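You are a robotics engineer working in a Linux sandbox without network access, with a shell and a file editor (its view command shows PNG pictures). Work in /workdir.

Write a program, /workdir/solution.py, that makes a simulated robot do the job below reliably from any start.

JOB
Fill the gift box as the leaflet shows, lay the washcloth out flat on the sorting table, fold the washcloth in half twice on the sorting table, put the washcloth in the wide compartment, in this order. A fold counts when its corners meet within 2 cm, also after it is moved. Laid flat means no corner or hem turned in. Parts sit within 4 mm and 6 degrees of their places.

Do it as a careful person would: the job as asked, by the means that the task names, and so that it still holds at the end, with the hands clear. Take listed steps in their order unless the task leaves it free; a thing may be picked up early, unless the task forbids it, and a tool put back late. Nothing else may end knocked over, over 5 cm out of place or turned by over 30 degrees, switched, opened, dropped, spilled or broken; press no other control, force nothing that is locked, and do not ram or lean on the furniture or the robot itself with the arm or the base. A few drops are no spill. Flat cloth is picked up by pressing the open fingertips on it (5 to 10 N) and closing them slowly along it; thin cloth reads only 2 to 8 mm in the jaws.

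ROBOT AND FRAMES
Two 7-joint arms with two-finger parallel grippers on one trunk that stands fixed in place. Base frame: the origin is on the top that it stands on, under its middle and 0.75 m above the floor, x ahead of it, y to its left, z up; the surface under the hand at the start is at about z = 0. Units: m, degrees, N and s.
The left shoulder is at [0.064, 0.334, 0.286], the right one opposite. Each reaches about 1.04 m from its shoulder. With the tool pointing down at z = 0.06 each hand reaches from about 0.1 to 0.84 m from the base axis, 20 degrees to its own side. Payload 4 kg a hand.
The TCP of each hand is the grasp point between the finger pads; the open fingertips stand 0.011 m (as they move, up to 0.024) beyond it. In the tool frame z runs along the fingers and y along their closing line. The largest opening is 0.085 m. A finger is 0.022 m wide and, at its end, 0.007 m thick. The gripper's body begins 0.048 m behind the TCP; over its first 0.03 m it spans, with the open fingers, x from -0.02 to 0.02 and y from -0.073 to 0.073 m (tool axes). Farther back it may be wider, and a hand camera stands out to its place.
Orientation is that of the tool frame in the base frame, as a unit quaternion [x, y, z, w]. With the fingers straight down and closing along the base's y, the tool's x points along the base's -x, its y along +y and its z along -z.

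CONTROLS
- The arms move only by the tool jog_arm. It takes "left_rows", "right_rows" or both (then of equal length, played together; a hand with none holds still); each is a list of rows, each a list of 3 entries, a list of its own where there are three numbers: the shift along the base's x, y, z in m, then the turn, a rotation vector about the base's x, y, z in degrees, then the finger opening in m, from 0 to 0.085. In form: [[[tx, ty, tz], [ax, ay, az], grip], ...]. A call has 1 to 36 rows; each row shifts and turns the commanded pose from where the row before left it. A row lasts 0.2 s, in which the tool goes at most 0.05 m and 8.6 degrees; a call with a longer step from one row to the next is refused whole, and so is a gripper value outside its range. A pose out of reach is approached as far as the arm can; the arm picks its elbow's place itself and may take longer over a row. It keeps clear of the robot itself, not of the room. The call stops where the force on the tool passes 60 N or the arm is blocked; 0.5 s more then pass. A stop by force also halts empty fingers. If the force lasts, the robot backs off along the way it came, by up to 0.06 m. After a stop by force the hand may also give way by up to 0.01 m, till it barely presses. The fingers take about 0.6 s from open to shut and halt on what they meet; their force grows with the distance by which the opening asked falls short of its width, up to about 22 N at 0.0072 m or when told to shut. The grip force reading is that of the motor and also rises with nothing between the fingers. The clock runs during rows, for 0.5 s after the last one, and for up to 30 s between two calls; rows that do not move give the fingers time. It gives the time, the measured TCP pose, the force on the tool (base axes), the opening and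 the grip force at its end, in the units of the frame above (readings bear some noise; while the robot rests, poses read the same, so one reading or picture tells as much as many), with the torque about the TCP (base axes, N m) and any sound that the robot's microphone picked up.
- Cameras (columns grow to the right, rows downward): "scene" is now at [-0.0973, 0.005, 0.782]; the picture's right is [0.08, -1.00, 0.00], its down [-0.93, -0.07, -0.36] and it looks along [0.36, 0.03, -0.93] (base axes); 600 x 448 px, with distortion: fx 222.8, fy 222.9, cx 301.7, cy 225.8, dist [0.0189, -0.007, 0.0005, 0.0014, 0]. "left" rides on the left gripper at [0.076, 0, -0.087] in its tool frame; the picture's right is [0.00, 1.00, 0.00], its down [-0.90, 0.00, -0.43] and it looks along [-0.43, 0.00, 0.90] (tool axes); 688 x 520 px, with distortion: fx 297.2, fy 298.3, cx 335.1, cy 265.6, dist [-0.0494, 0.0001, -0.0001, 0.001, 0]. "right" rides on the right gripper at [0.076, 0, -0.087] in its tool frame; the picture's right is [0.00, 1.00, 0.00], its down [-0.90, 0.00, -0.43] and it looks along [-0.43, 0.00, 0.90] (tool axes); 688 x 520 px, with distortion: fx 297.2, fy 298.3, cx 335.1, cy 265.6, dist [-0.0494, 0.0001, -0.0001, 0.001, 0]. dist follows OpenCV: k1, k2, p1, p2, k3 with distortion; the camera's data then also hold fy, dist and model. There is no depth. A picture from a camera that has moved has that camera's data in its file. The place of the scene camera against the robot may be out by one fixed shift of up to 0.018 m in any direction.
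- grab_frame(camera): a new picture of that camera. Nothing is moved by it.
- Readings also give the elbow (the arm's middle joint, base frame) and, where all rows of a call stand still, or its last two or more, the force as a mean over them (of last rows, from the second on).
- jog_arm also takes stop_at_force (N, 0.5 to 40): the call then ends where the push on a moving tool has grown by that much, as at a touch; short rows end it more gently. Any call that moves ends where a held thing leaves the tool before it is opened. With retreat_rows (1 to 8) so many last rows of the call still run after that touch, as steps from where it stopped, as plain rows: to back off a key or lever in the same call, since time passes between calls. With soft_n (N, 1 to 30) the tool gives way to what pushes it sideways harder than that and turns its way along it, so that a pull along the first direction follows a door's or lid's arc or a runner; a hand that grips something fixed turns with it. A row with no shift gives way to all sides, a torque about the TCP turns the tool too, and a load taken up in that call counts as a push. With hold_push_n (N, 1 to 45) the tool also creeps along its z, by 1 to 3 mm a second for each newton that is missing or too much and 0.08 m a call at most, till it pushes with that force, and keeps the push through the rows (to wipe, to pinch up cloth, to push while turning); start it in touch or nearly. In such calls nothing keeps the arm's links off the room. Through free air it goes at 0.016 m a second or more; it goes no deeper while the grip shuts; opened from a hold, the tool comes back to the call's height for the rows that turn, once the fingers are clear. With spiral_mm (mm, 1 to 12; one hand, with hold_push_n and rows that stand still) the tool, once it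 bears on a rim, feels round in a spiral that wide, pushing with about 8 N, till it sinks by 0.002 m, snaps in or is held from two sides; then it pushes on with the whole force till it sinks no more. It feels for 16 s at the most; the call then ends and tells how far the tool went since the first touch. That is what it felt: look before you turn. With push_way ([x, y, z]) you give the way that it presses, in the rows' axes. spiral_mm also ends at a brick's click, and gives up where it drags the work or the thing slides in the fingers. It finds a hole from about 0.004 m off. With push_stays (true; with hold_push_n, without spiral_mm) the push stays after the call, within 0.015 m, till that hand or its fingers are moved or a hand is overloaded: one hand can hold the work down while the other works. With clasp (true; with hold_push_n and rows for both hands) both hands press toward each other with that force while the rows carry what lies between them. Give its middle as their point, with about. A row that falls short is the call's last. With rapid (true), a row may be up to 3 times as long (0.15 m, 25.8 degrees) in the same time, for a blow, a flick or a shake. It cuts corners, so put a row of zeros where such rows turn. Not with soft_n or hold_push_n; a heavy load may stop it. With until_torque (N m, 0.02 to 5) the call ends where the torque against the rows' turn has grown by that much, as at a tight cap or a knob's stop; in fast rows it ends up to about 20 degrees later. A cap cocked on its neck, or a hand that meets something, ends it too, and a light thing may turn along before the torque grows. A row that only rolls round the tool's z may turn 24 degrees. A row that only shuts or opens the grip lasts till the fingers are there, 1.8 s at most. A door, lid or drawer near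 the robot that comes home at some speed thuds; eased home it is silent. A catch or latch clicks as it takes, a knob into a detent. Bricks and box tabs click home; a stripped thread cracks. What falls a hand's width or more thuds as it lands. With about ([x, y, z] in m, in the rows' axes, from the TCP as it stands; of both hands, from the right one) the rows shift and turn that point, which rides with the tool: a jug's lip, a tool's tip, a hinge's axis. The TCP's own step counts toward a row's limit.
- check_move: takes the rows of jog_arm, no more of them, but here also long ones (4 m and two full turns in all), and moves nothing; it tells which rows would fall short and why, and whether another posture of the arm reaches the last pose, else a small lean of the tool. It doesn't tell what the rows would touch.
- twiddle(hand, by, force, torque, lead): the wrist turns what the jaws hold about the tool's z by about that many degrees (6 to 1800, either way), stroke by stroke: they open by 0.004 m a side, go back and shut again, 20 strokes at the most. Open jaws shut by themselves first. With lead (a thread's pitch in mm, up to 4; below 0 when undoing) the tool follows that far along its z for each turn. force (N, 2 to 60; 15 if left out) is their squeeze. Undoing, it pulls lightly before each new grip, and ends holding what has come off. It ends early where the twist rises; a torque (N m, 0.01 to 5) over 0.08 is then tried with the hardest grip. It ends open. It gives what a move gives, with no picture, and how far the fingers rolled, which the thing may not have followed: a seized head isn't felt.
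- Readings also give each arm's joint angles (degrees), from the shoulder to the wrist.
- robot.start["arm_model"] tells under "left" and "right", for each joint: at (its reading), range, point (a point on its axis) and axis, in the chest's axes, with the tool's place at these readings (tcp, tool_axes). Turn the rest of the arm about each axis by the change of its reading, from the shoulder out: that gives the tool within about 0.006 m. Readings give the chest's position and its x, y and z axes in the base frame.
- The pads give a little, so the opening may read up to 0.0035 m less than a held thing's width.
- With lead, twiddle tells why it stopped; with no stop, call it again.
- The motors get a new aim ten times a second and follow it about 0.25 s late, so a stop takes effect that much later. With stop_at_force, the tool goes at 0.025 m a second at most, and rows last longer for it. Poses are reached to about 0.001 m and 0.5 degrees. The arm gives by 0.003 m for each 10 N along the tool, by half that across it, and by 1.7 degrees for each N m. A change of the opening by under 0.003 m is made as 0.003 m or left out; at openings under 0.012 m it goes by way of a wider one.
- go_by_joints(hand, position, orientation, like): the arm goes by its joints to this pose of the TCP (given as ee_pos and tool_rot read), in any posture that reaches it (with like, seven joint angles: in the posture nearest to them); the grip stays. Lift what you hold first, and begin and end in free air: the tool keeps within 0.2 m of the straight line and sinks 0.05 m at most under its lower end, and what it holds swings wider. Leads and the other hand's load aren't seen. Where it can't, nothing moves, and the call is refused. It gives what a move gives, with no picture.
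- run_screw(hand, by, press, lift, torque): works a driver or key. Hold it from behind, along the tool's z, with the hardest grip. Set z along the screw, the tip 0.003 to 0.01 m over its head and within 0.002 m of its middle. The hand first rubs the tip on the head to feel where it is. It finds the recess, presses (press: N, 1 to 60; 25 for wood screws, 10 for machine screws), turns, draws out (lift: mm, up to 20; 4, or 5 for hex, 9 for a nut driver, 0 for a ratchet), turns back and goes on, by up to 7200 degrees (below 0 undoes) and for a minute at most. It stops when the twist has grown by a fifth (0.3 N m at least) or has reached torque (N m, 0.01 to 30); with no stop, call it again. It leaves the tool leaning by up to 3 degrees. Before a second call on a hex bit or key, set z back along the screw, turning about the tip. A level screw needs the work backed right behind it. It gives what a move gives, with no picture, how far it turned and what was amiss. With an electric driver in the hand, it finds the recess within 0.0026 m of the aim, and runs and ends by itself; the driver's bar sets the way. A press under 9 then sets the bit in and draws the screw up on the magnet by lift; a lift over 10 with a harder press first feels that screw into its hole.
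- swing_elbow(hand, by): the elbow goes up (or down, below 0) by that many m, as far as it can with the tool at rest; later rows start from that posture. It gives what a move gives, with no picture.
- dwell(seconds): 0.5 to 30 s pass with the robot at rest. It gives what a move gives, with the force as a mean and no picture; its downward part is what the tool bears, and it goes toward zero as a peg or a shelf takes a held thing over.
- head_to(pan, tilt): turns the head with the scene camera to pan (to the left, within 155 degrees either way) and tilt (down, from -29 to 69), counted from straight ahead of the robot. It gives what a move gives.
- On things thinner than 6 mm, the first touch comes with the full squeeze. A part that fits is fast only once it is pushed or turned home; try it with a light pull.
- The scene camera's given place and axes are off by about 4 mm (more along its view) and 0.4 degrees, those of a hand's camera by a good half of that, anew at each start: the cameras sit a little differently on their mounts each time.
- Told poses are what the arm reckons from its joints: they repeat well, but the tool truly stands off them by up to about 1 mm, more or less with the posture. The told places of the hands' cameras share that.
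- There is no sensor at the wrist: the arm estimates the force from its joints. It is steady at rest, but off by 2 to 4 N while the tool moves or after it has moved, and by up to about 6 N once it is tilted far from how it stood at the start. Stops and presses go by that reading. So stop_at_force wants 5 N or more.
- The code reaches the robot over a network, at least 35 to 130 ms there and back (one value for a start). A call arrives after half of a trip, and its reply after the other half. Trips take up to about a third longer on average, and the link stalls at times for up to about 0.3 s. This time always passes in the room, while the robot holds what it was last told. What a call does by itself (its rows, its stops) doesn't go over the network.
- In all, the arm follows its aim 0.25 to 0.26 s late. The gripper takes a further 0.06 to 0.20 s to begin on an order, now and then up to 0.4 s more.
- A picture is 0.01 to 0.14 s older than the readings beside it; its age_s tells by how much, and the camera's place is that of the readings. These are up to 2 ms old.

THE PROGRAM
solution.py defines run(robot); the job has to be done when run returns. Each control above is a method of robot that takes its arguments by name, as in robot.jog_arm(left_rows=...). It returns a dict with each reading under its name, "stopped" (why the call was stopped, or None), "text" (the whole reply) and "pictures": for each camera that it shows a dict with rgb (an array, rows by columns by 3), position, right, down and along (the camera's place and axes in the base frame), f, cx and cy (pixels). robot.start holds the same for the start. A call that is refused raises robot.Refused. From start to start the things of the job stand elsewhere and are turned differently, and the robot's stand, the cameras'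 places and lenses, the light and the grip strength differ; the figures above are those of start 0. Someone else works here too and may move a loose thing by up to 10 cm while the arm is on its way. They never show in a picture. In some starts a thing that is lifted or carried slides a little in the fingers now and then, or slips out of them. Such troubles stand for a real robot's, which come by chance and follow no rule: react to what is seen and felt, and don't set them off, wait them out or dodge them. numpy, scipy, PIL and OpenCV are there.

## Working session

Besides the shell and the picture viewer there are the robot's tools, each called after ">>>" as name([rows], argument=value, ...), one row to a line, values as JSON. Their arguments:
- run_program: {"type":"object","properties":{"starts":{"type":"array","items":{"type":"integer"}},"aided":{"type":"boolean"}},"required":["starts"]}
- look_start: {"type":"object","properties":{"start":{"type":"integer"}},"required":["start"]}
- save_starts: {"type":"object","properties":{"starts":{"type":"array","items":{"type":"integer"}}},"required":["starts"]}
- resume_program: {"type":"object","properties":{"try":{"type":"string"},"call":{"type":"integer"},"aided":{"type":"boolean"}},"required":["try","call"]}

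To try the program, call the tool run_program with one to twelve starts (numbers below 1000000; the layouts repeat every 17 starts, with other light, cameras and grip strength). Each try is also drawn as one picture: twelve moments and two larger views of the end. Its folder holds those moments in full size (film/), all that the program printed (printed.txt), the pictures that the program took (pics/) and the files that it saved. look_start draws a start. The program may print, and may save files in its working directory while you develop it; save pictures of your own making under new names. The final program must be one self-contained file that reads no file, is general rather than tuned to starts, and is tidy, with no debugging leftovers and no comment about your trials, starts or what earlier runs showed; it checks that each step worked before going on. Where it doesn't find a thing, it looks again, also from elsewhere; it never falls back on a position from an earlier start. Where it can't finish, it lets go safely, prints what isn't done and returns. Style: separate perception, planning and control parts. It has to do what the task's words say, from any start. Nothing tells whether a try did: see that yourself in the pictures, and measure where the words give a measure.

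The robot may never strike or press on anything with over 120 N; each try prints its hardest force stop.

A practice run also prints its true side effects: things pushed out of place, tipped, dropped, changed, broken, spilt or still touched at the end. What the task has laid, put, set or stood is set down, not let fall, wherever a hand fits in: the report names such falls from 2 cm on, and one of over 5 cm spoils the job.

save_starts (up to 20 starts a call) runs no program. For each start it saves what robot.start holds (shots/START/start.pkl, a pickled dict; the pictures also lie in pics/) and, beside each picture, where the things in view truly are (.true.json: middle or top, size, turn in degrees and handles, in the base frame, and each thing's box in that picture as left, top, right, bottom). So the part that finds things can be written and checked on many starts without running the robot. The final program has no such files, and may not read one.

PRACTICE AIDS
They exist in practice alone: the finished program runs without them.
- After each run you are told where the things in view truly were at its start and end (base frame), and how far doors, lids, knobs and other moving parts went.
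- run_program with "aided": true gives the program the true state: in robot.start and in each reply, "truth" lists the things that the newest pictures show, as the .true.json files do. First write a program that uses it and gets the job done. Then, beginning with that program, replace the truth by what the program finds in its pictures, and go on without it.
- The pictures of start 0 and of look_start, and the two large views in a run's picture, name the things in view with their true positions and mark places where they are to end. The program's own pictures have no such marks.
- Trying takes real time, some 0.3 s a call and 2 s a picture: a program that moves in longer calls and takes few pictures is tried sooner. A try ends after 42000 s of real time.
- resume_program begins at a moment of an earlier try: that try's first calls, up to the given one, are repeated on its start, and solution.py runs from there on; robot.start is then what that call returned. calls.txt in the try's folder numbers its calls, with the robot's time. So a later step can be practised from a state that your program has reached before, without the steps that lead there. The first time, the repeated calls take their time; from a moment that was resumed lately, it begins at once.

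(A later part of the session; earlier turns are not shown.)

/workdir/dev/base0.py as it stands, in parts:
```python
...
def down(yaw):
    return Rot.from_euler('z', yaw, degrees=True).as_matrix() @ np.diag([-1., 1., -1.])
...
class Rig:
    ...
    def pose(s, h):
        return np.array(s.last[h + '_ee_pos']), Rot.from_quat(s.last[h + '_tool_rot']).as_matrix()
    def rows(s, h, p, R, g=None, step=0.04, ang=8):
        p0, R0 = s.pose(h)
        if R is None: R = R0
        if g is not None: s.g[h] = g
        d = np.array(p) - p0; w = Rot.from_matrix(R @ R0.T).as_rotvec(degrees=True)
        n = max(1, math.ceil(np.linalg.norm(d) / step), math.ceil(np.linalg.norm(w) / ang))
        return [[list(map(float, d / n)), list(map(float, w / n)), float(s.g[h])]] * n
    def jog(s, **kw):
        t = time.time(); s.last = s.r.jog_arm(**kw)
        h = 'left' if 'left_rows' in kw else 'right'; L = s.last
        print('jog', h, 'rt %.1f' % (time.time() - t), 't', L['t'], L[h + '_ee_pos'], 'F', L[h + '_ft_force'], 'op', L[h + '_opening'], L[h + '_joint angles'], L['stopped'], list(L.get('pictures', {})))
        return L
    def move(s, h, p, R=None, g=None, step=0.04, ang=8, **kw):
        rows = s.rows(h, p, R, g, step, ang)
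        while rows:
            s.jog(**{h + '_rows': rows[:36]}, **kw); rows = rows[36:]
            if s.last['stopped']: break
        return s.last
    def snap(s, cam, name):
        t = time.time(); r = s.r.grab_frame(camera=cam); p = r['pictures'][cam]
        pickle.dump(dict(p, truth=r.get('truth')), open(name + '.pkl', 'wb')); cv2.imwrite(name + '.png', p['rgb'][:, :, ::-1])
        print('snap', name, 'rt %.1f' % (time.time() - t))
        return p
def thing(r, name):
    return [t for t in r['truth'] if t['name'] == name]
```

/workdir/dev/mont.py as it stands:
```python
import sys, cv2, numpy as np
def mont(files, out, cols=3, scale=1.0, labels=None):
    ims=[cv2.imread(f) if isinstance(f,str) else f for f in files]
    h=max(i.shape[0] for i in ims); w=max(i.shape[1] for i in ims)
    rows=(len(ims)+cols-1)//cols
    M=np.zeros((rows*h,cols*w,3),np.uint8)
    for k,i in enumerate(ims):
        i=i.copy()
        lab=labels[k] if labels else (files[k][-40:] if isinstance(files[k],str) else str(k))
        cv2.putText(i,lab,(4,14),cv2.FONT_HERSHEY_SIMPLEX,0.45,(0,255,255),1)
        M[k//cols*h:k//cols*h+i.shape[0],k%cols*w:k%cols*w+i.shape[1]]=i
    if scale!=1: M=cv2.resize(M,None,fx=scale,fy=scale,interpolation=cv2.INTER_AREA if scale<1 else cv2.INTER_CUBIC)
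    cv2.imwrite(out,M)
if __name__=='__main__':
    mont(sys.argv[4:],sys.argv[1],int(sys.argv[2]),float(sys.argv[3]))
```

View /workdir/tmp/a.png

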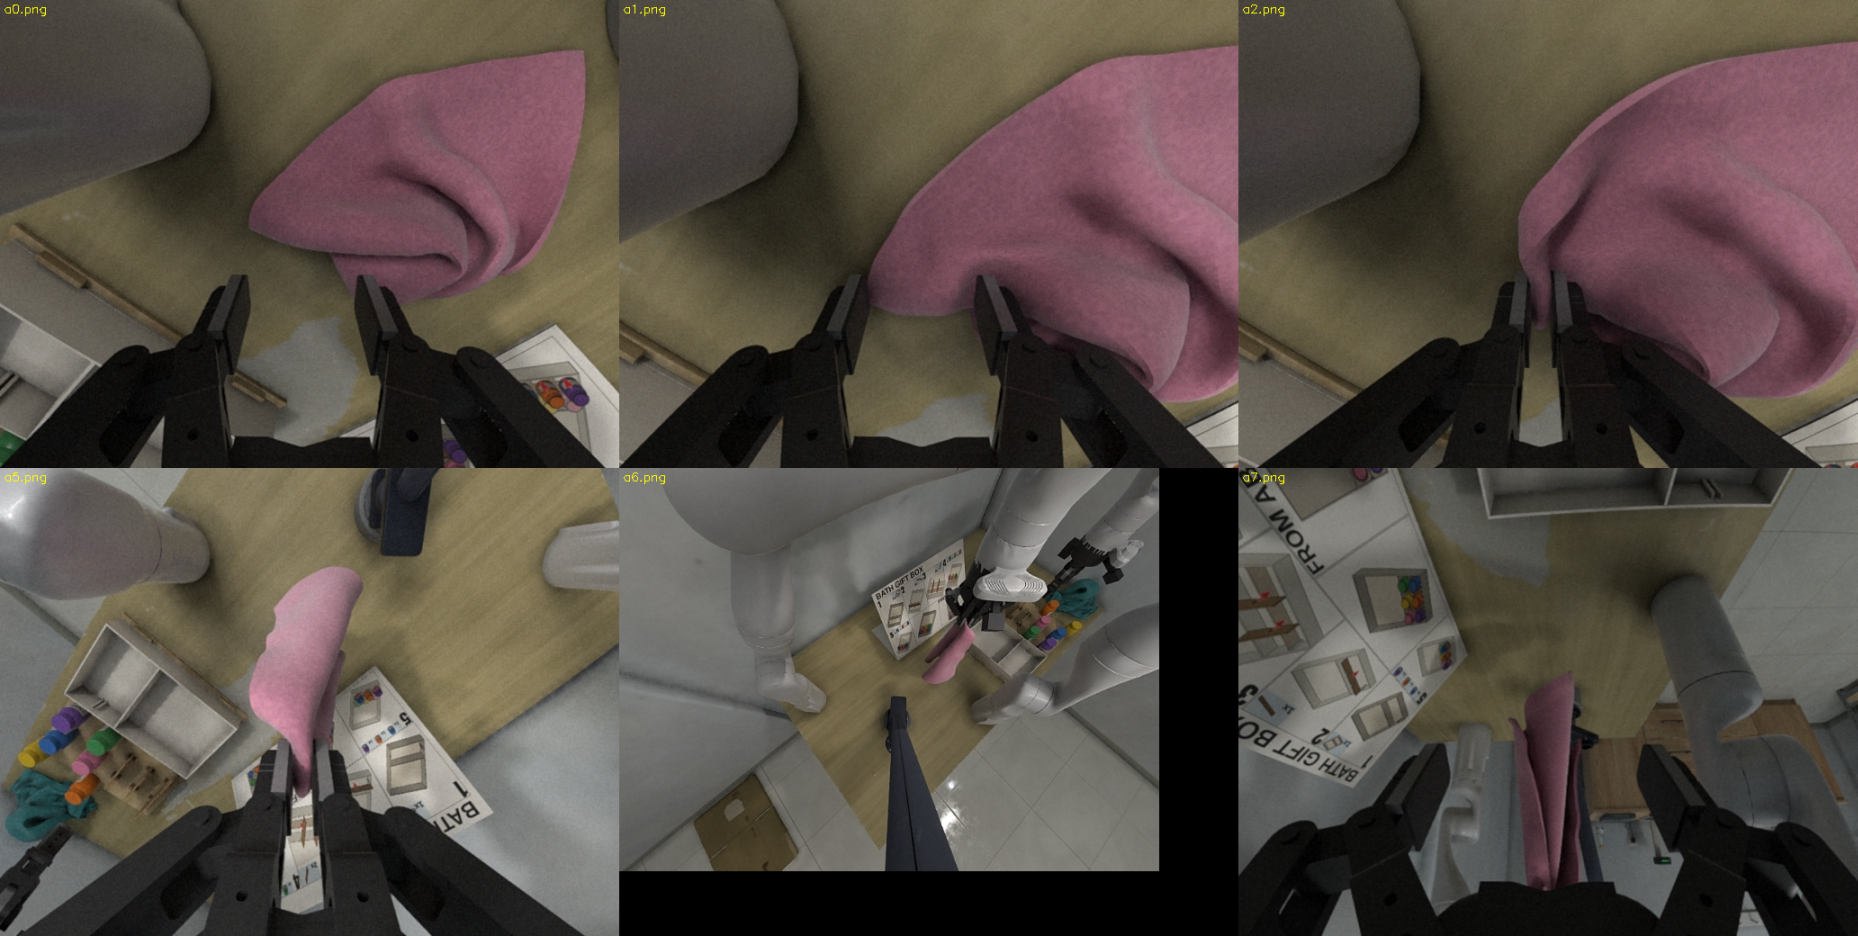

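```bash
cd /workdir; which gcc g++ cc clang; python3 -c "import mujoco" ; python3 -c "import numba"; python3 -c "import matplotlib; print('mpl')"; pip list 2>/dev/null | head -30
cat >> dev/base0.py <<'E'
S2 = math.sqrt(.5)
def P(a, b, z): return np.array([S2 * (a + b), S2 * (b - a), z])
def AB(p): return np.array([S2 * (p[0] - p[1]), S2 * (p[0] + p[1]), p[2]])
def project(pic, X):
    X = np.asarray(X, float); d = X - pic['position']
    z = d @ pic['along']; x = d @ pic['right'] / z; y = d @ pic['down'] / z
    k1, k2, p1, p2, k3 = pic['dist']; r2 = np.minimum(x * x + y * y, 4); k = 1 + k1 * r2 + k2 * r2 * r2
    xd = x * k + 2 * p1 * x * y + p2 * (r2 + 2 * x * x); yd = y * k + p1 * (r2 + 2 * y * y) + 2 * p2 * x * y
    uv = np.stack([pic['f'] * xd + pic['cx'], pic['fy'] * yd + pic['cy']], -1)
    uv[z < 0.01] = -1e4
    return uv
def ortho(pic, a0=-0.02, a1=0.5, b0=-0.24, b1=0.22, res=0.001, z=0.003):
    a, b = np.meshgrid(np.arange(a0, a1, res), np.arange(b1, b0, -res))
    X = np.stack([S2 * (a + b), S2 * (b - a), np.full_like(a, z)], -1)
    uv = project(pic, X).astype(np.float32)
    im = cv2.remap(pic['rgb'][:, :, ::-1], uv[..., 0], uv[..., 1], cv2.INTER_LINEAR)
    im = np.clip(im * 1.4, 0, 255).astype(np.uint8)
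    for t in pic.get('truth') or []:
        if t['name'] == 'washcloth':
            for k, c in enumerate(t['own_corners']):
                q = AB(c); px = (int((q[0] - a0) / res), int((b1 - q[1]) / res))
                cv2.circle(im, px, 3, (0, 255, 0), -1); cv2.putText(im, '%d:%d' % (k, c[2] * 1000), (px[0] + 4, px[1]), 0, 0.4, (0, 255, 0), 1)
    return im
def cl(g, cam='scene', name='x'):
    g.snap(cam, name); r = pickle.load(open(name + '.pkl', 'rb'))
    cv2.imwrite(name + '_o.png', ortho(r))
    t = thing(r, 'washcloth')
    if t:
        C = np.array([AB(c) for c in t[0]['own_corners']])
        print(name, 'corners ab', np.round(C, 3).tolist(), 'open', t[0]['lies_open'], 'top', t[0]['top_z'], 'sides', np.round(np.linalg.norm(C - np.roll(C, 1, 0), axis=1), 3))
        return C
def path(g, h, pts, step=0.03, ang=8, **kw):
    p0, R0 = g.pose(h); rows = []
    for q in pts:
        p, R, gr = (list(q) + [None, None])[:3]
        if R is None: R = R0
        if gr is not None: g.g[h] = gr
        d = np.array(p) - p0; w = Rot.from_matrix(R @ R0.T).as_rotvec(degrees=True)
        n = max(1, math.ceil(np.linalg.norm(d) / step), math.ceil(np.linalg.norm(w) / ang))
        rows += [[list(map(float, d / n)), list(map(float, w / n)), float(g.g[h])]] * n
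        p0, R0 = np.array(p), R
    while rows:
        g.jog(**{h + '_rows': rows[:36]}, **kw); rows = rows[36:]
        if 'out of reach' in g.last['text']: print([l for l in g.last['text'].split('\n') if 'out of reach' in l])
        if g.last['stopped']: break
E
cat dev/base0.py > solution.py; cat >> solution.py <<'E'
def run(robot):
    g = Rig(robot); g.g['left'] = 0
    path(g, 'right', [([0.42, -0.42, 0.3], down(135))])
    path(g, 'left', [(P(0.36, -0.02, 0.39),), (P(0.36, -0.02, 0.35),), (P(0.28, -0.02, 0.22),), (P(0.2, -0.02, 0.12),), (P(0.10, -0.04, 0.045),)])
    cl(g, 'scene', 'b0')
    path(g, 'left', [(P(0.10, -0.04, 0.045), None, 0.04), (P(0.10, -0.04, 0.045),), (P(0.12, 0.0, 0.2),), (P(0.12, 0.05, 0.33),)])
    path(g, 'right', [([0.29, -0.25, 0.33], down(135))])
    cl(g, 'right', 'b1')
E
```

```text
which: no gcc in (/usr/local/sbin:/usr/local/bin:/usr/sbin:/usr/bin:/sbin:/bin)
which: no g++ in (/usr/local/sbin:/usr/local/bin:/usr/sbin:/usr/bin:/sbin:/bin)
which: no cc in (/usr/local/sbin:/usr/local/bin:/usr/sbin:/usr/bin:/sbin:/bin)
which: no clang in (/usr/local/sbin:/usr/local/bin:/usr/sbin:/usr/bin:/sbin:/bin)
Traceback (most recent call last):
  File "<string>", line 1, in <module>
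    import numba
ModuleNotFoundError: No module named 'numba'
Traceback (most recent call last):
  File "<string>", line 1, in <module>
    import matplotlib; print('mpl')
    ^^^^^^^^^^^^^^^^^
ModuleNotFoundError: No module named 'matplotlib'
```

>>> resume_program(try="004_start1", call=19, aided=true)

```text
start 1: the program ran to its end; ended at 43 s after 6 calls; force stops 0; side effects: none; picture: runs/005_start1/film.png
truly, at the start (base frame, m): long strip middle [0.566, -0.481, 0.028], turned -45.0 degrees; short strip middle [0.495, -0.552, 0.028], turned -45.0 degrees; short strip middle [0.53, -0.516, 0.028], turned -45.0 degrees; pink jar middle [0.453, -0.598, 0.04], turned -7.0 degrees; yellow jar middle [0.435, -0.718, 0.04], turned 44.0 degrees; green jar middle [0.4, -0.544, 0.04], turned -32.0 degrees; purple jar middle [0.346, -0.598, 0.04], turned -107.0 degrees; orange jar middle [0.539, -0.651, 0.04], turned -29.0 degrees; blue jar middle [0.4, -0.651, 0.04], turned -82.0 degrees; washcloth middle [0.146, -0.148, 0.02], its own corners [[0.178, -0.186, 0.003], [0.156, -0.073, 0.005], [0.041, -0.063, 0.007], [0.149, -0.263, 0.003]], 34% lying open; sorting table top [0.362, -0.189, 0.0], turned -45.0 degrees; wide compartment top [0.365, -0.381, 0.01], turned -45.0 degrees; gift leaflet middle [0.466, -0.081, 0.133], turned -48.0 degrees; gift board middle [0.407, -0.499, 0.01], turned -45.0 degrees; gift box middle [0.327, -0.419, 0.031], turned -45.0 degrees; teal t-shirt middle [0.606, -0.788, 0.037], its own corners (two of the hem, then the upper outer ends) [[0.662, -0.845, 0.002], [0.602, -0.801, 0.001], [0.638, -0.688, 0.001], [0.586, -0.885, 0.001]], the middle of its top edge [0.556, -0.72, 0.005], 19% lying open
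truly, at the end (base frame, m): long strip middle [0.566, -0.481, 0.028], turned -45.0 degrees; short strip middle [0.495, -0.552, 0.028], turned -45.0 degrees; short strip middle [0.53, -0.516, 0.028], turned -45.0 degrees; pink jar middle [0.453, -0.598, 0.04], turned -7.0 degrees; yellow jar middle [0.435, -0.718, 0.04], turned 44.0 degrees; green jar middle [0.4, -0.544, 0.04], turned -32.0 degrees; purple jar middle [0.346, -0.598, 0.04], turned -107.0 degrees; orange jar middle [0.539, -0.651, 0.04], turned -29.0 degrees; blue jar middle [0.4, -0.651, 0.04], turned -82.0 degrees; washcloth middle [0.224, -0.239, 0.024], its own corners [[0.301, -0.263, 0.005], [0.208, -0.291, 0.002], [0.117, -0.262, 0.003], [0.222, -0.3, 0.026]], 23% lying open; sorting table top [0.362, -0.189, 0.0], turned -45.0 degrees; wide compartment top [0.365, -0.381, 0.01], turned -45.0 degrees; gift leaflet middle [0.466, -0.081, 0.133], turned -48.0 degrees; gift box middle [0.327, -0.419, 0.031], turned -45.0 degrees; gift board middle [0.407, -0.499, 0.01], turned -45.0 degrees
jog right rt 6.5 t 31.6 [0.4197, -0.4202, 0.3007] F [-0.1, 1.5, -1.2] op 0.085 [-19.2, 9.8, -5.9, 97.0, 1.1, 73.3, -31.6] None []
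jog left rt 8.9 t 33.9 [0.2308, -0.2472, 0.393] F [0.1, 1.8, 0.7] op 0.0086 [73.4, 50.4, -0.1, 11.3, 0.1, 118.1, 106.8] None []
['left hand out of reach, approached as far as the arm can: row 6 (row 6: joint 6 at its end (1 is at the shoulder); short by 0.024 m and 0.0 degrees)']
snap b0 rt 1.4
b0 corners ab [[0.371, 0.033, 0.163], [0.32, -0.059, 0.063], [0.314, -0.065, 0.174], [0.346, -0.019, 0.354]] open 0.12 top 0.386 sides [0.199 0.144 0.111 0.188]
jog left rt 7.4 t 40.5 [0.1204, -0.0483, 0.3303] F [-1.0, 0.0, -0.9] op 0.0406 [76.6, 10.1, -5.0, 91.0, 0.9, 78.5, 98.5] None []
jog right rt 1.8 t 42.8 [0.2895, -0.2502, 0.3297] F [0.7, 0.3, -1.1] op 0.085 [-5.7, -9.3, -19.9, 110.0, -3.3, 78.5, -58.5] None []
snap b1 rt 0.9
b1 corners ab [[0.399, 0.027, 0.005], [0.353, -0.059, 0.002], [0.268, -0.103, 0.003], [0.369, -0.055, 0.026]] open 0.23 top 0.071 sides [0.09  0.097 0.096 0.114]
```

```bash
cd /workdir; python3 -c "import mujoco; print(mujoco.__version__)"; cat >> dev/base0.py <<'E'
SH = {'left': np.array([0.06, 0.33, 0.286]), 'right': np.array([0.06, -0.33, 0.286])}
def reach(h, p, R):
    W = np.array(p) - 0.3095 * R[:, 2]; d = W - SH[h]; L = np.linalg.norm(d); L1, L2 = 0.4208, 0.3143
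    if L > L1 + L2 - 1e-4 or L < 0.11: return L, 999
    e = d / L; up = np.array([0, 0, 1.]) - e * e[2]; up /= np.linalg.norm(up)
    x = (L * L + L1 * L1 - L2 * L2) / (2 * L); E = SH[h] + e * x + up * math.sqrt(max(0, L1 * L1 - x * x))
    return L, math.degrees(math.acos(np.clip((W - E) @ R[:, 2] / L2, -1, 1)))
def lean(R, toward, deg):
    a = math.radians(toward); ax = np.array([math.sin(a), -math.cos(a), 0])
    return Rot.from_rotvec(ax * math.radians(deg)).as_matrix() @ R
E
cat > tmp/t.py <<'E'
exec(open('/workdir/dev/base0.py').read())
print(lean(down(0),0,30)[:,2])
for z in (0.03,0.2,0.3,0.38):
  for t in (0,30):
    print('left z',z,'tilt',t)
    for b in (0.125,0,-0.125):
        s=''
        for a in (0.05,0.15,0.25,0.33,0.4):
            p=P(a,b,z); az=math.degrees(math.atan2(p[1]-0.33,p[0]-0.06))
            s+='  %.2f/%3d'%reach('left',p,lean(down(0),az,t))
        print(s)
for z in (0.03,0.2,0.3):
  for t in (0,-30):
    print('right z',z,'tilt',t)
    for b in (0.125,0,-0.125):
        s=''
        for a in (0.05,0.15,0.25,0.33,0.4):
            p=P(a,b,z); az=math.degrees(math.atan2(p[1]+0.33,p[0]-0.06))
            s+='  %.2f/%3d'%reach('right',p,lean(down(0),az,t))
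        print(s)
E
python3 tmp/t.py
cat dev/base0.py > solution.py; cat >> solution.py <<'E'
def run(robot):
    g = Rig(robot); g.g['left'] = 0
    path(g, 'right', [([0.42, -0.42, 0.3], down(135))])
    R0 = down(0); R1 = lean(R0, -70, 25)
    path(g, 'left', [(P(0.36, -0.02, 0.38), R1), (P(0.36, -0.02, 0.35),), (P(0.28, -0.02, 0.22),), (P(0.2, -0.02, 0.12),), (P(0.10, -0.04, 0.045), R0)])
    cl(g, 'scene', 'b0')
    path(g, 'left', [(P(0.10, -0.04, 0.045), None, 0.04), (P(0.10, -0.04, 0.045),), (P(0.12, 0.0, 0.2),), (P(0.12, 0.1, 0.33),)])
    path(g, 'right', [([0.29, -0.25, 0.33], down(135))])
    cl(g, 'right', 'b1')
E
```

```text
3.10.0
[ 0.5        0.        -0.8660254]
left z 0.03 tilt 0
  0.29/ 12  0.38/ 23  0.47/ 35  0.54/ 45  0.61/ 55
  0.37/ 22  0.44/ 31  0.52/ 42  0.59/ 52  0.65/ 62
  0.47/ 35  0.53/ 43  0.60/ 53  0.66/ 63  0.72/ 79
left z 0.03 tilt 30
  0.13/ 73  0.22/ 39  0.31/ 22  0.39/ 11  0.46/  1
  0.21/ 41  0.28/ 26  0.37/ 14  0.43/  4  0.50/  4
  0.31/ 22  0.37/ 13  0.44/  3  0.50/  4  0.56/ 13
left z 0.2 tilt 0
  0.36/ 51  0.43/ 54  0.52/ 61  0.59/ 68  0.65/ 77
  0.43/ 54  0.49/ 59  0.57/ 66  0.63/ 74  0.69/ 85
  0.52/ 61  0.57/ 66  0.64/ 75  0.69/ 86  0.75/999
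left z 0.2 tilt 30
  0.22/ 12  0.28/ 10  0.36/ 13  0.43/ 18  0.49/ 23
  0.28/ 10  0.34/ 12  0.41/ 16  0.47/ 21  0.53/ 27
  0.36/ 13  0.41/ 17  0.48/ 22  0.53/ 28  0.59/ 34
left z 0.3 tilt 0
  0.43/ 72  0.49/ 73  0.57/ 77  0.63/ 84  0.69/ 94
  0.49/ 72  0.54/ 76  0.61/ 82  0.67/ 90  0.73/107
  0.57/ 77  0.62/ 82  0.68/ 91  0.73/110  0.78/999
left z 0.3 tilt 30
  0.31/ 40  0.36/ 34  0.42/ 33  0.48/ 36  0.54/ 40
  0.35/ 35  0.40/ 33  0.46/ 35  0.52/ 38  0.57/ 43
  0.42/ 34  0.47/ 35  0.52/ 39  0.58/ 43  0.63/ 49
left z 0.38 tilt 0
  0.49/ 87  0.55/ 87  0.62/ 92  0.68/ 99  0.73/116
  0.54/ 87  0.60/ 90  0.66/ 96  0.71/108  0.77/999
  0.62/ 92  0.66/ 97  0.72/110  0.77/999  0.82/999
left z 0.38 tilt 30
  0.38/ 57  0.42/ 51  0.48/ 49  0.53/ 50  0.58/ 53
  0.42/ 51  0.46/ 49  0.51/ 49  0.57/ 52  0.62/ 56
  0.48/ 49  0.52/ 50  0.57/ 52  0.62/ 57  0.67/ 63
right z 0.03 tilt 0
  0.39/ 25  0.34/ 19  0.32/ 16  0.32/ 17  0.34/ 19
  0.30/ 13  0.23/  4  0.20/  2  0.21/  1  0.23/  4
  0.24/  5  0.15/ 14  0.09/999  0.10/999  0.15/ 15
right z 0.03 tilt -30
  0.54/ 70  0.49/ 63  0.47/ 60  0.48/ 61  0.49/ 63
  0.45/ 57  0.38/ 48  0.35/ 43  0.35/ 44  0.38/ 48
  0.39/ 49  0.30/ 35  0.23/ 21  0.24/ 25  0.30/ 35
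right z 0.2 tilt 0
  0.45/ 55  0.41/ 53  0.39/ 52  0.39/ 52  0.41/ 53
  0.37/ 51  0.32/ 51  0.30/ 51  0.30/ 51  0.32/ 51
  0.32/ 51  0.26/ 54  0.23/ 63  0.24/ 61  0.26/ 54
right z 0.2 tilt -30
  0.57/ 92  0.53/ 87  0.51/ 85  0.51/ 85  0.53/ 87
  0.49/ 83  0.42/ 77  0.39/ 75  0.40/ 75  0.42/ 77
  0.43/ 78  0.35/ 72  0.29/ 70  0.30/ 70  0.35/ 72
right z 0.3 tilt 0
  0.51/ 73  0.47/ 72  0.45/ 72  0.46/ 72  0.47/ 72
  0.44/ 71  0.40/ 73  0.38/ 74  0.38/ 74  0.40/ 73
  0.40/ 72  0.35/ 78  0.33/ 86  0.33/ 84  0.35/ 78
right z 0.3 tilt -30
  0.61/107  0.57/103  0.55/101  0.55/101  0.57/103
  0.53/ 99  0.48/ 96  0.45/ 94  0.45/ 94  0.48/ 96
  0.48/ 96  0.41/ 93  0.36/ 94  0.37/ 94  0.41/ 93
```

>>> resume_program(try="004_start1", call=19, aided=true)

```text
start 1: the program ran to its end; ended at 44 s after 6 calls; force stops 0; side effects: none; picture: runs/006_start1/film.png
truly, at the start (base frame, m): long strip middle [0.566, -0.481, 0.028], turned -45.0 degrees; short strip middle [0.495, -0.552, 0.028], turned -45.0 degrees; short strip middle [0.53, -0.516, 0.028], turned -45.0 degrees; pink jar middle [0.453, -0.598, 0.04], turned -7.0 degrees; yellow jar middle [0.435, -0.718, 0.04], turned 44.0 degrees; green jar middle [0.4, -0.544, 0.04], turned -32.0 degrees; purple jar middle [0.346, -0.598, 0.04], turned -107.0 degrees; orange jar middle [0.539, -0.651, 0.04], turned -29.0 degrees; blue jar middle [0.4, -0.651, 0.04], turned -82.0 degrees; washcloth middle [0.146, -0.148, 0.02], its own corners [[0.178, -0.186, 0.003], [0.156, -0.073, 0.005], [0.041, -0.063, 0.007], [0.149, -0.263, 0.003]], 34% lying open; sorting table top [0.362, -0.189, 0.0], turned -45.0 degrees; wide compartment top [0.365, -0.381, 0.01], turned -45.0 degrees; gift leaflet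 middle [0.466, -0.081, 0.133], turned -48.0 degrees; gift board middle [0.407, -0.499, 0.01], turned -45.0 degrees; gift box middle [0.327, -0.419, 0.031], turned -45.0 degrees; teal t-shirt middle [0.606, -0.788, 0.037], its own corners (two of the hem, then the upper outer ends) [[0.662, -0.845, 0.002], [0.602, -0.801, 0.001], [0.638, -0.688, 0.001], [0.586, -0.885, 0.001]], the middle of its top edge [0.556, -0.72, 0.005], 19% lying open
truly, at the end (base frame, m): long strip middle [0.566, -0.481, 0.028], turned -45.0 degrees; short strip middle [0.495, -0.552, 0.028], turned -45.0 degrees; short strip middle [0.53, -0.516, 0.028], turned -45.0 degrees; pink jar middle [0.453, -0.598, 0.04], turned -7.0 degrees; yellow jar middle [0.435, -0.718, 0.04], turned 44.0 degrees; green jar middle [0.4, -0.544, 0.04], turned -32.0 degrees; purple jar middle [0.346, -0.598, 0.04], turned -107.0 degrees; orange jar middle [0.539, -0.651, 0.04], turned -29.0 degrees; blue jar middle [0.4, -0.651, 0.04], turned -82.0 degrees; washcloth middle [0.107, -0.177, 0.01], its own corners [[0.239, -0.129, 0.003], [0.184, -0.311, 0.01], [0.066, -0.203, 0.003], [0.051, -0.074, 0.027]], 51% lying open; sorting table top [0.362, -0.189, 0.0], turned -45.0 degrees; wide compartment top [0.365, -0.381, 0.01], turned -45.0 degrees; gift leaflet middle [0.466, -0.081, 0.133], turned -48.0 degrees; gift box middle [0.327, -0.419, 0.031], turned -45.0 degrees; gift board middle [0.407, -0.499, 0.01], turned -45.0 degrees
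jog right rt 6.1 t 31.6 [0.4197, -0.4202, 0.3007] F [-0.1, 1.5, -1.2] op 0.085 [-19.2, 9.8, -5.9, 97.0, 1.1, 73.3, -31.6] None []
jog left rt 21.1 t 37.1 [0.0429, -0.0997, 0.0451] F [-0.2, -0.8, 2.2] op 0.0074 [84.9, 38.4, -10.4, 109.2, 12.0, 33.0, 76.9] None []
snap b0 rt 1.3
b0 corners ab [[0.257, 0.077, 0.003], [0.349, -0.089, 0.01], [0.19, -0.096, 0.003], [0.115, -0.05, 0.019]] open 0.44 top 0.039 sides [0.191 0.19  0.16  0.089]
jog left rt 8.3 t 41.2 [0.1555, -0.0135, 0.3297] F [-1.7, -0.9, 0.2] op 0.0406 [61.3, 7.0, -14.4, 95.0, 1.4, 77.8, 104.2] None []
jog right rt 1.5 t 43.6 [0.2895, -0.2499, 0.3297] F [0.4, 0.1, -1.5] op 0.085 [-5.7, -9.3, -20.0, 109.9, -3.3, 78.5, -58.7] None []
snap b1 rt 0.9
b1 corners ab [[0.26, 0.078, 0.003], [0.35, -0.09, 0.01], [0.19, -0.097, 0.003], [0.088, -0.016, 0.027]] open 0.51 top 0.029 sides [0.197 0.19  0.16  0.132]
```

```bash
cd /workdir/runs/006_start1; python3 ../../dev/mont.py ../../tmp/a.png 3 0.8 b0_o.png b1_o.png b1.png
```

```text
(no output)
```

View /workdir/tmp/a.png

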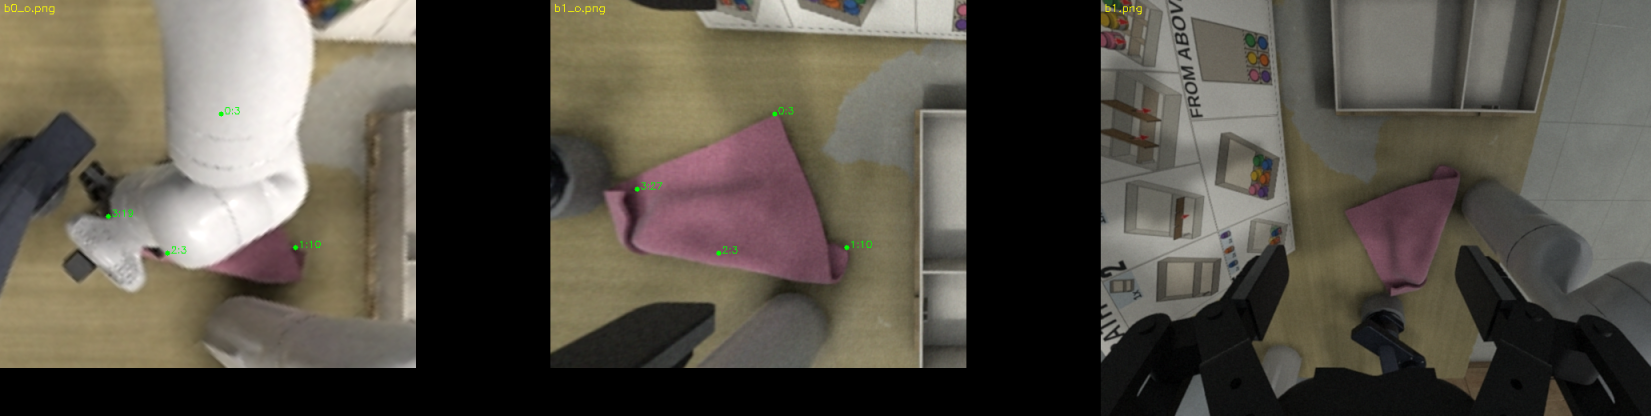

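```bash
cd /workdir; cat >> dev/base0.py <<'E'
def D(ab_yaw, toward=0, deg=0):
    """tool down; ab_yaw = direction (ab frame) in which the hand camera looks; fingers lean toward"""
    return lean(down(ab_yaw - 45), toward - 45, deg)
def path2(g, L, R_, step=0.03, ang=8, **kw):
    cur = {h: g.pose(h) for h in ('left', 'right')}; rows = {'left': [], 'right': []}
    for ql, qr in zip(L, R_):
        seg = {}; n = 1
        for h, q in (('left', ql), ('right', qr)):
            p, R, gr = (list(q) + [None, None, None])[:3]; p0, R0 = cur[h]
            if p is None: p = p0
            if R is None: R = R0
            if gr is not None: g.g[h] = gr
            d = np.array(p) - p0; w = Rot.from_matrix(R @ R0.T).as_rotvec(degrees=True)
            n = max(n, math.ceil(np.linalg.norm(d) / step), math.ceil(np.linalg.norm(w) / ang)); seg[h] = d, w; cur[h] = np.array(p), R
        for h in seg: rows[h] += [[list(map(float, seg[h][0] / n)), list(map(float, seg[h][1] / n)), float(g.g[h])]] * n
    while rows['left']:
        g.jog(left_rows=rows['left'][:36], right_rows=rows['right'][:36], **kw); rows = {h: r[36:] for h, r in rows.items()}
        L_ = g.last; print('   right', L_['right_ee_pos'], L_['right_ft_force'], L_['right_opening'], L_['right_joint angles'])
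        if 'out of reach' in g.last['text']: print([l for l in g.last['text'].split('\n') if 'out of reach' in l])
        if g.last['stopped']: break
def pinch(g, h, p, R, op=0.04, push=7, z0=0.04, n=6):
    path(g, h, [(p + [0, 0, 0.08], R, op), (p + [0, 0, z0],)], step=0.045)
    g.move(h, p + [0, 0, 0.01], stop_at_force=6)
    rows = [[[0,0,0],[0,0,0], float(o)] for o in np.linspace(op, 0, n + 1)[1:]]
    g.jog(**{h + '_rows': rows}, hold_push_n=push); g.g[h] = 0
E
cat dev/base0.py > solution.py; cat >> solution.py <<'E'
def run(robot):
    g = Rig(robot); g.g['left'] = 0
    p = P(0.257, 0.077, 0) + P(np.cos(np.radians(244)), np.sin(np.radians(244)), 0) * 0.018
    path(g, 'right', [(p + [0.03, -0.05, 0.25], D(154), 0.045)], step=0.045)
    pinch(g, 'right', p, D(154), 0.045); cl(g, 'right', 'c0')
    path2(g, [(P(0.13, -0.02, 0.15),), (P(0.16, -0.0, 0.32), D(45))], [(P(0.30, 0.04, 0.15),), (P(0.36, 0.0, 0.32), D(135))])
    cl(g, 'scene', 'c1'); cl(g, 'right', 'c2'); cl(g, 'left', 'c3')
E
```

```text
(no output)
```

>>> resume_program(try="006_start1", call=22, aided=true)

```text
start 1: the program ran to its end; ended at 54 s after 9 calls; force stops 0; side effects: face cloth is still touched; picture: runs/007_start1/film.png
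truly, at the start (base frame, m): long strip middle [0.566, -0.481, 0.028], turned -45.0 degrees; short strip middle [0.495, -0.552, 0.028], turned -45.0 degrees; short strip middle [0.53, -0.516, 0.028], turned -45.0 degrees; pink jar middle [0.453, -0.598, 0.04], turned -7.0 degrees; yellow jar middle [0.435, -0.718, 0.04], turned 44.0 degrees; green jar middle [0.4, -0.544, 0.04], turned -32.0 degrees; purple jar middle [0.346, -0.598, 0.04], turned -107.0 degrees; orange jar middle [0.539, -0.651, 0.04], turned -29.0 degrees; blue jar middle [0.4, -0.651, 0.04], turned -82.0 degrees; washcloth middle [0.146, -0.148, 0.02], its own corners [[0.178, -0.186, 0.003], [0.156, -0.073, 0.005], [0.041, -0.063, 0.007], [0.149, -0.263, 0.003]], 34% lying open; sorting table top [0.362, -0.189, 0.0], turned -45.0 degrees; wide compartment top [0.365, -0.381, 0.01], turned -45.0 degrees; gift leaflet middle [0.466, -0.081, 0.133], turned -48.0 degrees; gift board middle [0.407, -0.499, 0.01], turned -45.0 degrees; gift box middle [0.327, -0.419, 0.031], turned -45.0 degrees; teal t-shirt middle [0.606, -0.788, 0.037], its own corners (two of the hem, then the upper outer ends) [[0.662, -0.845, 0.002], [0.602, -0.801, 0.001], [0.638, -0.688, 0.001], [0.586, -0.885, 0.001]], the middle of its top edge [0.556, -0.72, 0.005], 19% lying open
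truly, at the end (base frame, m): long strip middle [0.566, -0.481, 0.028], turned -45.0 degrees; short strip middle [0.495, -0.552, 0.028], turned -45.0 degrees; short strip middle [0.53, -0.516, 0.028], turned -45.0 degrees; pink jar middle [0.453, -0.598, 0.04], turned -7.0 degrees; yellow jar middle [0.435, -0.718, 0.04], turned 44.0 degrees; green jar middle [0.4, -0.544, 0.04], turned -32.0 degrees; purple jar middle [0.346, -0.598, 0.04], turned -107.0 degrees; orange jar middle [0.539, -0.651, 0.04], turned -29.0 degrees; blue jar middle [0.4, -0.651, 0.04], turned -82.0 degrees; washcloth middle [0.155, -0.174, 0.205], its own corners [[0.255, -0.252, 0.294], [0.241, -0.241, 0.065], [0.035, -0.098, 0.106], [0.119, -0.133, 0.286]], 15% lying open; sorting table top [0.362, -0.189, 0.0], turned -45.0 degrees; wide compartment top [0.365, -0.381, 0.01], turned -45.0 degrees; gift box middle [0.327, -0.419, 0.031], turned -45.0 degrees; gift leaflet middle [0.466, -0.081, 0.133], turned -48.0 degrees; gift board middle [0.407, -0.499, 0.01], turned -45.0 degrees
jog right rt 10.3 t 39.5 [0.2485, -0.1826, 0.2496] F [0.7, -0.6, -1.2] op 0.0452 [-2.6, -5.8, -36.2, 122.1, -3.7, 62.4, -102.7] None []
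jog right rt 8.4 t 41.1 [0.2203, -0.133, 0.0401] F [-0.6, 1.1, 0.6] op 0.0452 [40.6, 28.7, -12.8, 140.8, 27.9, 13.0, -150.3] None []
jog right rt 7.4 t 42.8 [0.2201, -0.1332, 0.0248] F [0.5, -0.3, 3.5] op 0.0452 [44.2, 31.5, -8.2, 141.6, 29.3, 8.5, -151.3] stopped in row 1 (right hand): the force on the tool changed by as much as was asked; the commanded pose now lies on the row's line, as far along as the tool got []
jog right rt 33.9 t 50.0 [0.2186, -0.1337, 0.027] F [-1.2, -1.8, 6.9] op 0.0059 [43.7, 31.0, -8.8, 141.9, 28.9, 8.6, -151.1] None []
snap c0 rt 1.5
c0 corners ab [[0.25, 0.062, 0.003], [0.351, -0.091, 0.009], [0.19, -0.095, 0.004], [0.12, -0.045, 0.019]] open 0.42 top 0.039 sides [0.169 0.183 0.161 0.087]
jog left rt 14.2 t 53.2 [0.1153, -0.1146, 0.3213] F [2.7, -5.8, -1.5] op 0.0074 [71.4, 19.6, -16.5, 80.8, 5.7, 79.6, 92.0] None []
   right [0.2541, -0.2526, 0.3177] [-3.7, 6.3, -1.7] 0.0059 [-4.0, -13.9, -18.2, 115.4, -4.7, 78.0, -102.3]
snap c1 rt 1.3
c1 corners ab [[0.359, 0.002, 0.293], [0.34, 0.013, 0.067], [0.11, -0.062, 0.107], [0.178, -0.01, 0.286]] open 0.14 top 0.315 sides [0.181 0.227 0.245 0.198]
snap c2 rt 1.7
c2 corners ab [[0.359, 0.002, 0.293], [0.341, 0.008, 0.066], [0.123, -0.061, 0.105], [0.178, -0.01, 0.286]] open 0.13 top 0.315 sides [0.181 0.228 0.232 0.196]
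snap c3 rt 1.6
c3 corners ab [[0.359, 0.002, 0.294], [0.341, 0.003, 0.065], [0.1, -0.047, 0.105], [0.178, -0.01, 0.286]] open 0.15 top 0.315 sides [0.181 0.23  0.25  0.201]
```

```bash
cd /workdir/runs/007_start1; python3 ../../dev/mont.py ../../tmp/a.png 4 0.7 c0.png c1.png c2.png c3.png
```

```text
(no output)
```

View /workdir/tmp/a.png

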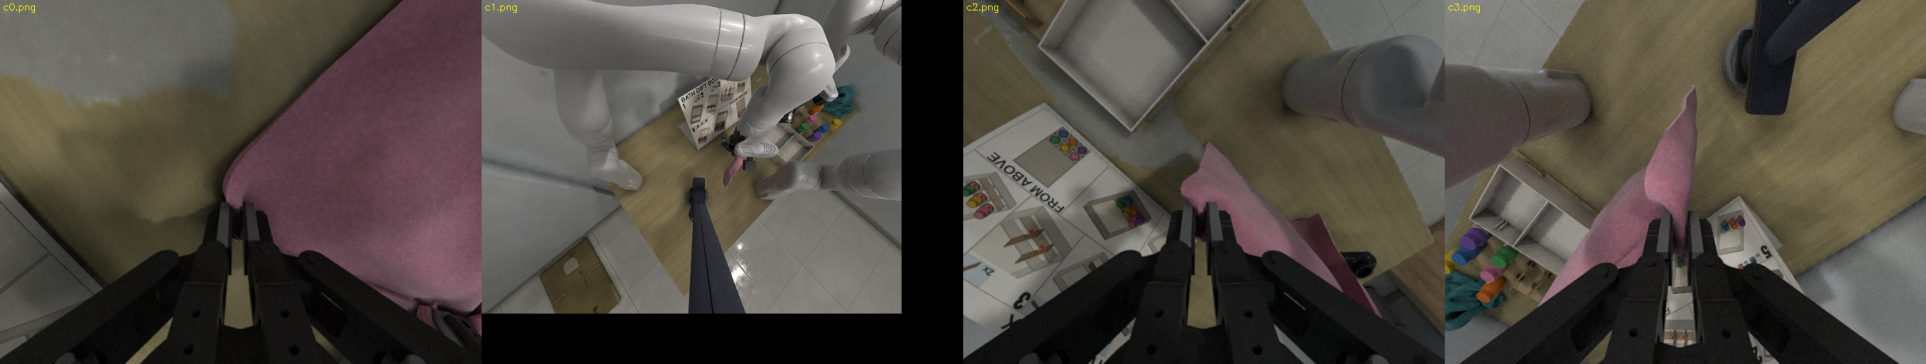

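```bash
cd /workdir; cat dev/base0.py > solution.py; cat >> solution.py <<'E'
def run(robot):
    g = Rig(robot); g.g['left'] = 0; g.g['right'] = 0
    aL, aR = 0.18, 0.375
    tr = [(-0.09, 0.30), (-0.09, 0.275), (-0.02, 0.21), (0.05, 0.12), (0.12, 0.032)]
    path2(g, [(P(aL, b, z), D(45)) for b, z in tr], [(P(aR, b, z), D(135)) for b, z in tr], step=0.025)
    cl(g, 'right', 'd0')
    path2(g, [(None, None, 0.03), (None,), (P(aL, 0.11, 0.12),)], [(None, None, 0.03), (None,), (P(aR, 0.11, 0.12),)])
    path2(g, [(P(0.1, 0.1, 0.35), None, 0.085)], [([0.29, -0.25, 0.33], down(135), 0.085)], step=0.045)
    cl(g, 'right', 'd1')
E
```

```text
(no output)
```

>>> resume_program(try="007_start1", call=31, aided=true)

```text
start 1: the program ran to its end; ended at 64 s after 5 calls; force stops 0; side effects: none; picture: runs/008_start1/film.png
truly, at the start (base frame, m): long strip middle [0.566, -0.481, 0.028], turned -45.0 degrees; short strip middle [0.495, -0.552, 0.028], turned -45.0 degrees; short strip middle [0.53, -0.516, 0.028], turned -45.0 degrees; pink jar middle [0.453, -0.598, 0.04], turned -7.0 degrees; yellow jar middle [0.435, -0.718, 0.04], turned 44.0 degrees; green jar middle [0.4, -0.544, 0.04], turned -32.0 degrees; purple jar middle [0.346, -0.598, 0.04], turned -107.0 degrees; orange jar middle [0.539, -0.651, 0.04], turned -29.0 degrees; blue jar middle [0.4, -0.651, 0.04], turned -82.0 degrees; washcloth middle [0.146, -0.148, 0.02], its own corners [[0.178, -0.186, 0.003], [0.156, -0.073, 0.005], [0.041, -0.063, 0.007], [0.149, -0.263, 0.003]], 34% lying open; sorting table top [0.362, -0.189, 0.0], turned -45.0 degrees; wide compartment top [0.365, -0.381, 0.01], turned -45.0 degrees; gift leaflet middle [0.466, -0.081,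 0.133], turned -48.0 degrees; gift board middle [0.407, -0.499, 0.01], turned -45.0 degrees; gift box middle [0.327, -0.419, 0.031], turned -45.0 degrees; teal t-shirt middle [0.606, -0.788, 0.037], its own corners (two of the hem, then the upper outer ends) [[0.662, -0.845, 0.002], [0.602, -0.801, 0.001], [0.638, -0.688, 0.001], [0.586, -0.885, 0.001]], the middle of its top edge [0.556, -0.72, 0.005], 19% lying open
truly, at the end (base frame, m): long strip middle [0.566, -0.481, 0.028], turned -45.0 degrees; short strip middle [0.495, -0.552, 0.028], turned -45.0 degrees; short strip middle [0.53, -0.516, 0.028], turned -45.0 degrees; pink jar middle [0.453, -0.598, 0.04], turned -7.0 degrees; yellow jar middle [0.435, -0.718, 0.04], turned 44.0 degrees; green jar middle [0.4, -0.544, 0.04], turned -32.0 degrees; purple jar middle [0.346, -0.598, 0.04], turned -107.0 degrees; orange jar middle [0.539, -0.651, 0.04], turned -29.0 degrees; blue jar middle [0.4, -0.651, 0.04], turned -82.0 degrees; washcloth middle [0.215, -0.139, 0.006], its own corners [[0.381, -0.174, 0.006], [0.196, -0.317, 0.003], [0.035, -0.104, 0.007], [0.25, 0.023, 0.014]], 87% lying open; sorting table top [0.362, -0.189, 0.0], turned -45.0 degrees; wide compartment top [0.365, -0.381, 0.01], turned -45.0 degrees; gift leaflet middle [0.466, -0.081, 0.133], turned -48.0 degrees; gift box middle [0.327, -0.419, 0.031], turned -45.0 degrees; gift board middle [0.407, -0.499, 0.01], turned -45.0 degrees
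jog left rt 22.9 t 58.1 [0.2112, -0.0465, 0.0364] F [-0.4, -4.9, 8.4] op 0.0082 [59.6, 38.0, -11.5, 113.8, 13.9, 29.5, 99.1] None []
   right [0.3501, -0.1804, 0.0329] [-4.9, 3.8, 2.1] 0.0055 [19.3, 33.3, -10.8, 128.7, 19.0, 19.4, -136.4]
snap d0 rt 1.8
d0 corners ab [[0.375, 0.122, 0.009], [0.363, -0.085, 0.003], [0.098, -0.049, 0.007], [0.197, 0.104, 0.009]] open 0.72 top 0.032 sides [0.179 0.208 0.268 0.182]
jog left rt 16.3 t 62.1 [0.2044, -0.044, 0.1144] F [-1.4, -0.1, -0.2] op 0.0304 [57.1, 29.0, -16.1, 110.0, 11.1, 43.3, 100.7] None []
   right [0.3448, -0.1881, 0.1195] [-0.6, 1.8, -2.4] 0.0304 [12.6, 19.6, -17.7, 125.8, 11.2, 35.3, -128.4]
jog left rt 1.3 t 64.2 [0.1405, 0.0001, 0.3504] F [-0.6, -0.2, -0.3] op 0.0846 [54.9, 5.3, -23.3, 93.4, 2.0, 82.2, 101.9] None []
   right [0.2902, -0.2502, 0.33] [-0.4, 0.6, -1.9] 0.085 [-6.4, -8.8, -20.7, 109.5, -3.1, 78.9, -58.6]
snap d1 rt 0.9
d1 corners ab [[0.392, 0.146, 0.006], [0.363, -0.086, 0.003], [0.098, -0.049, 0.007], [0.161, 0.193, 0.014]] open 0.87 top 0.028 sides [0.237 0.234 0.267 0.25 ]
```

```bash
cd /workdir/runs/008_start1; python3 ../../dev/mont.py ../../tmp/a.png 3 0.8 d0.png d1_o.png d1.png
```

```text
(no output)
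```

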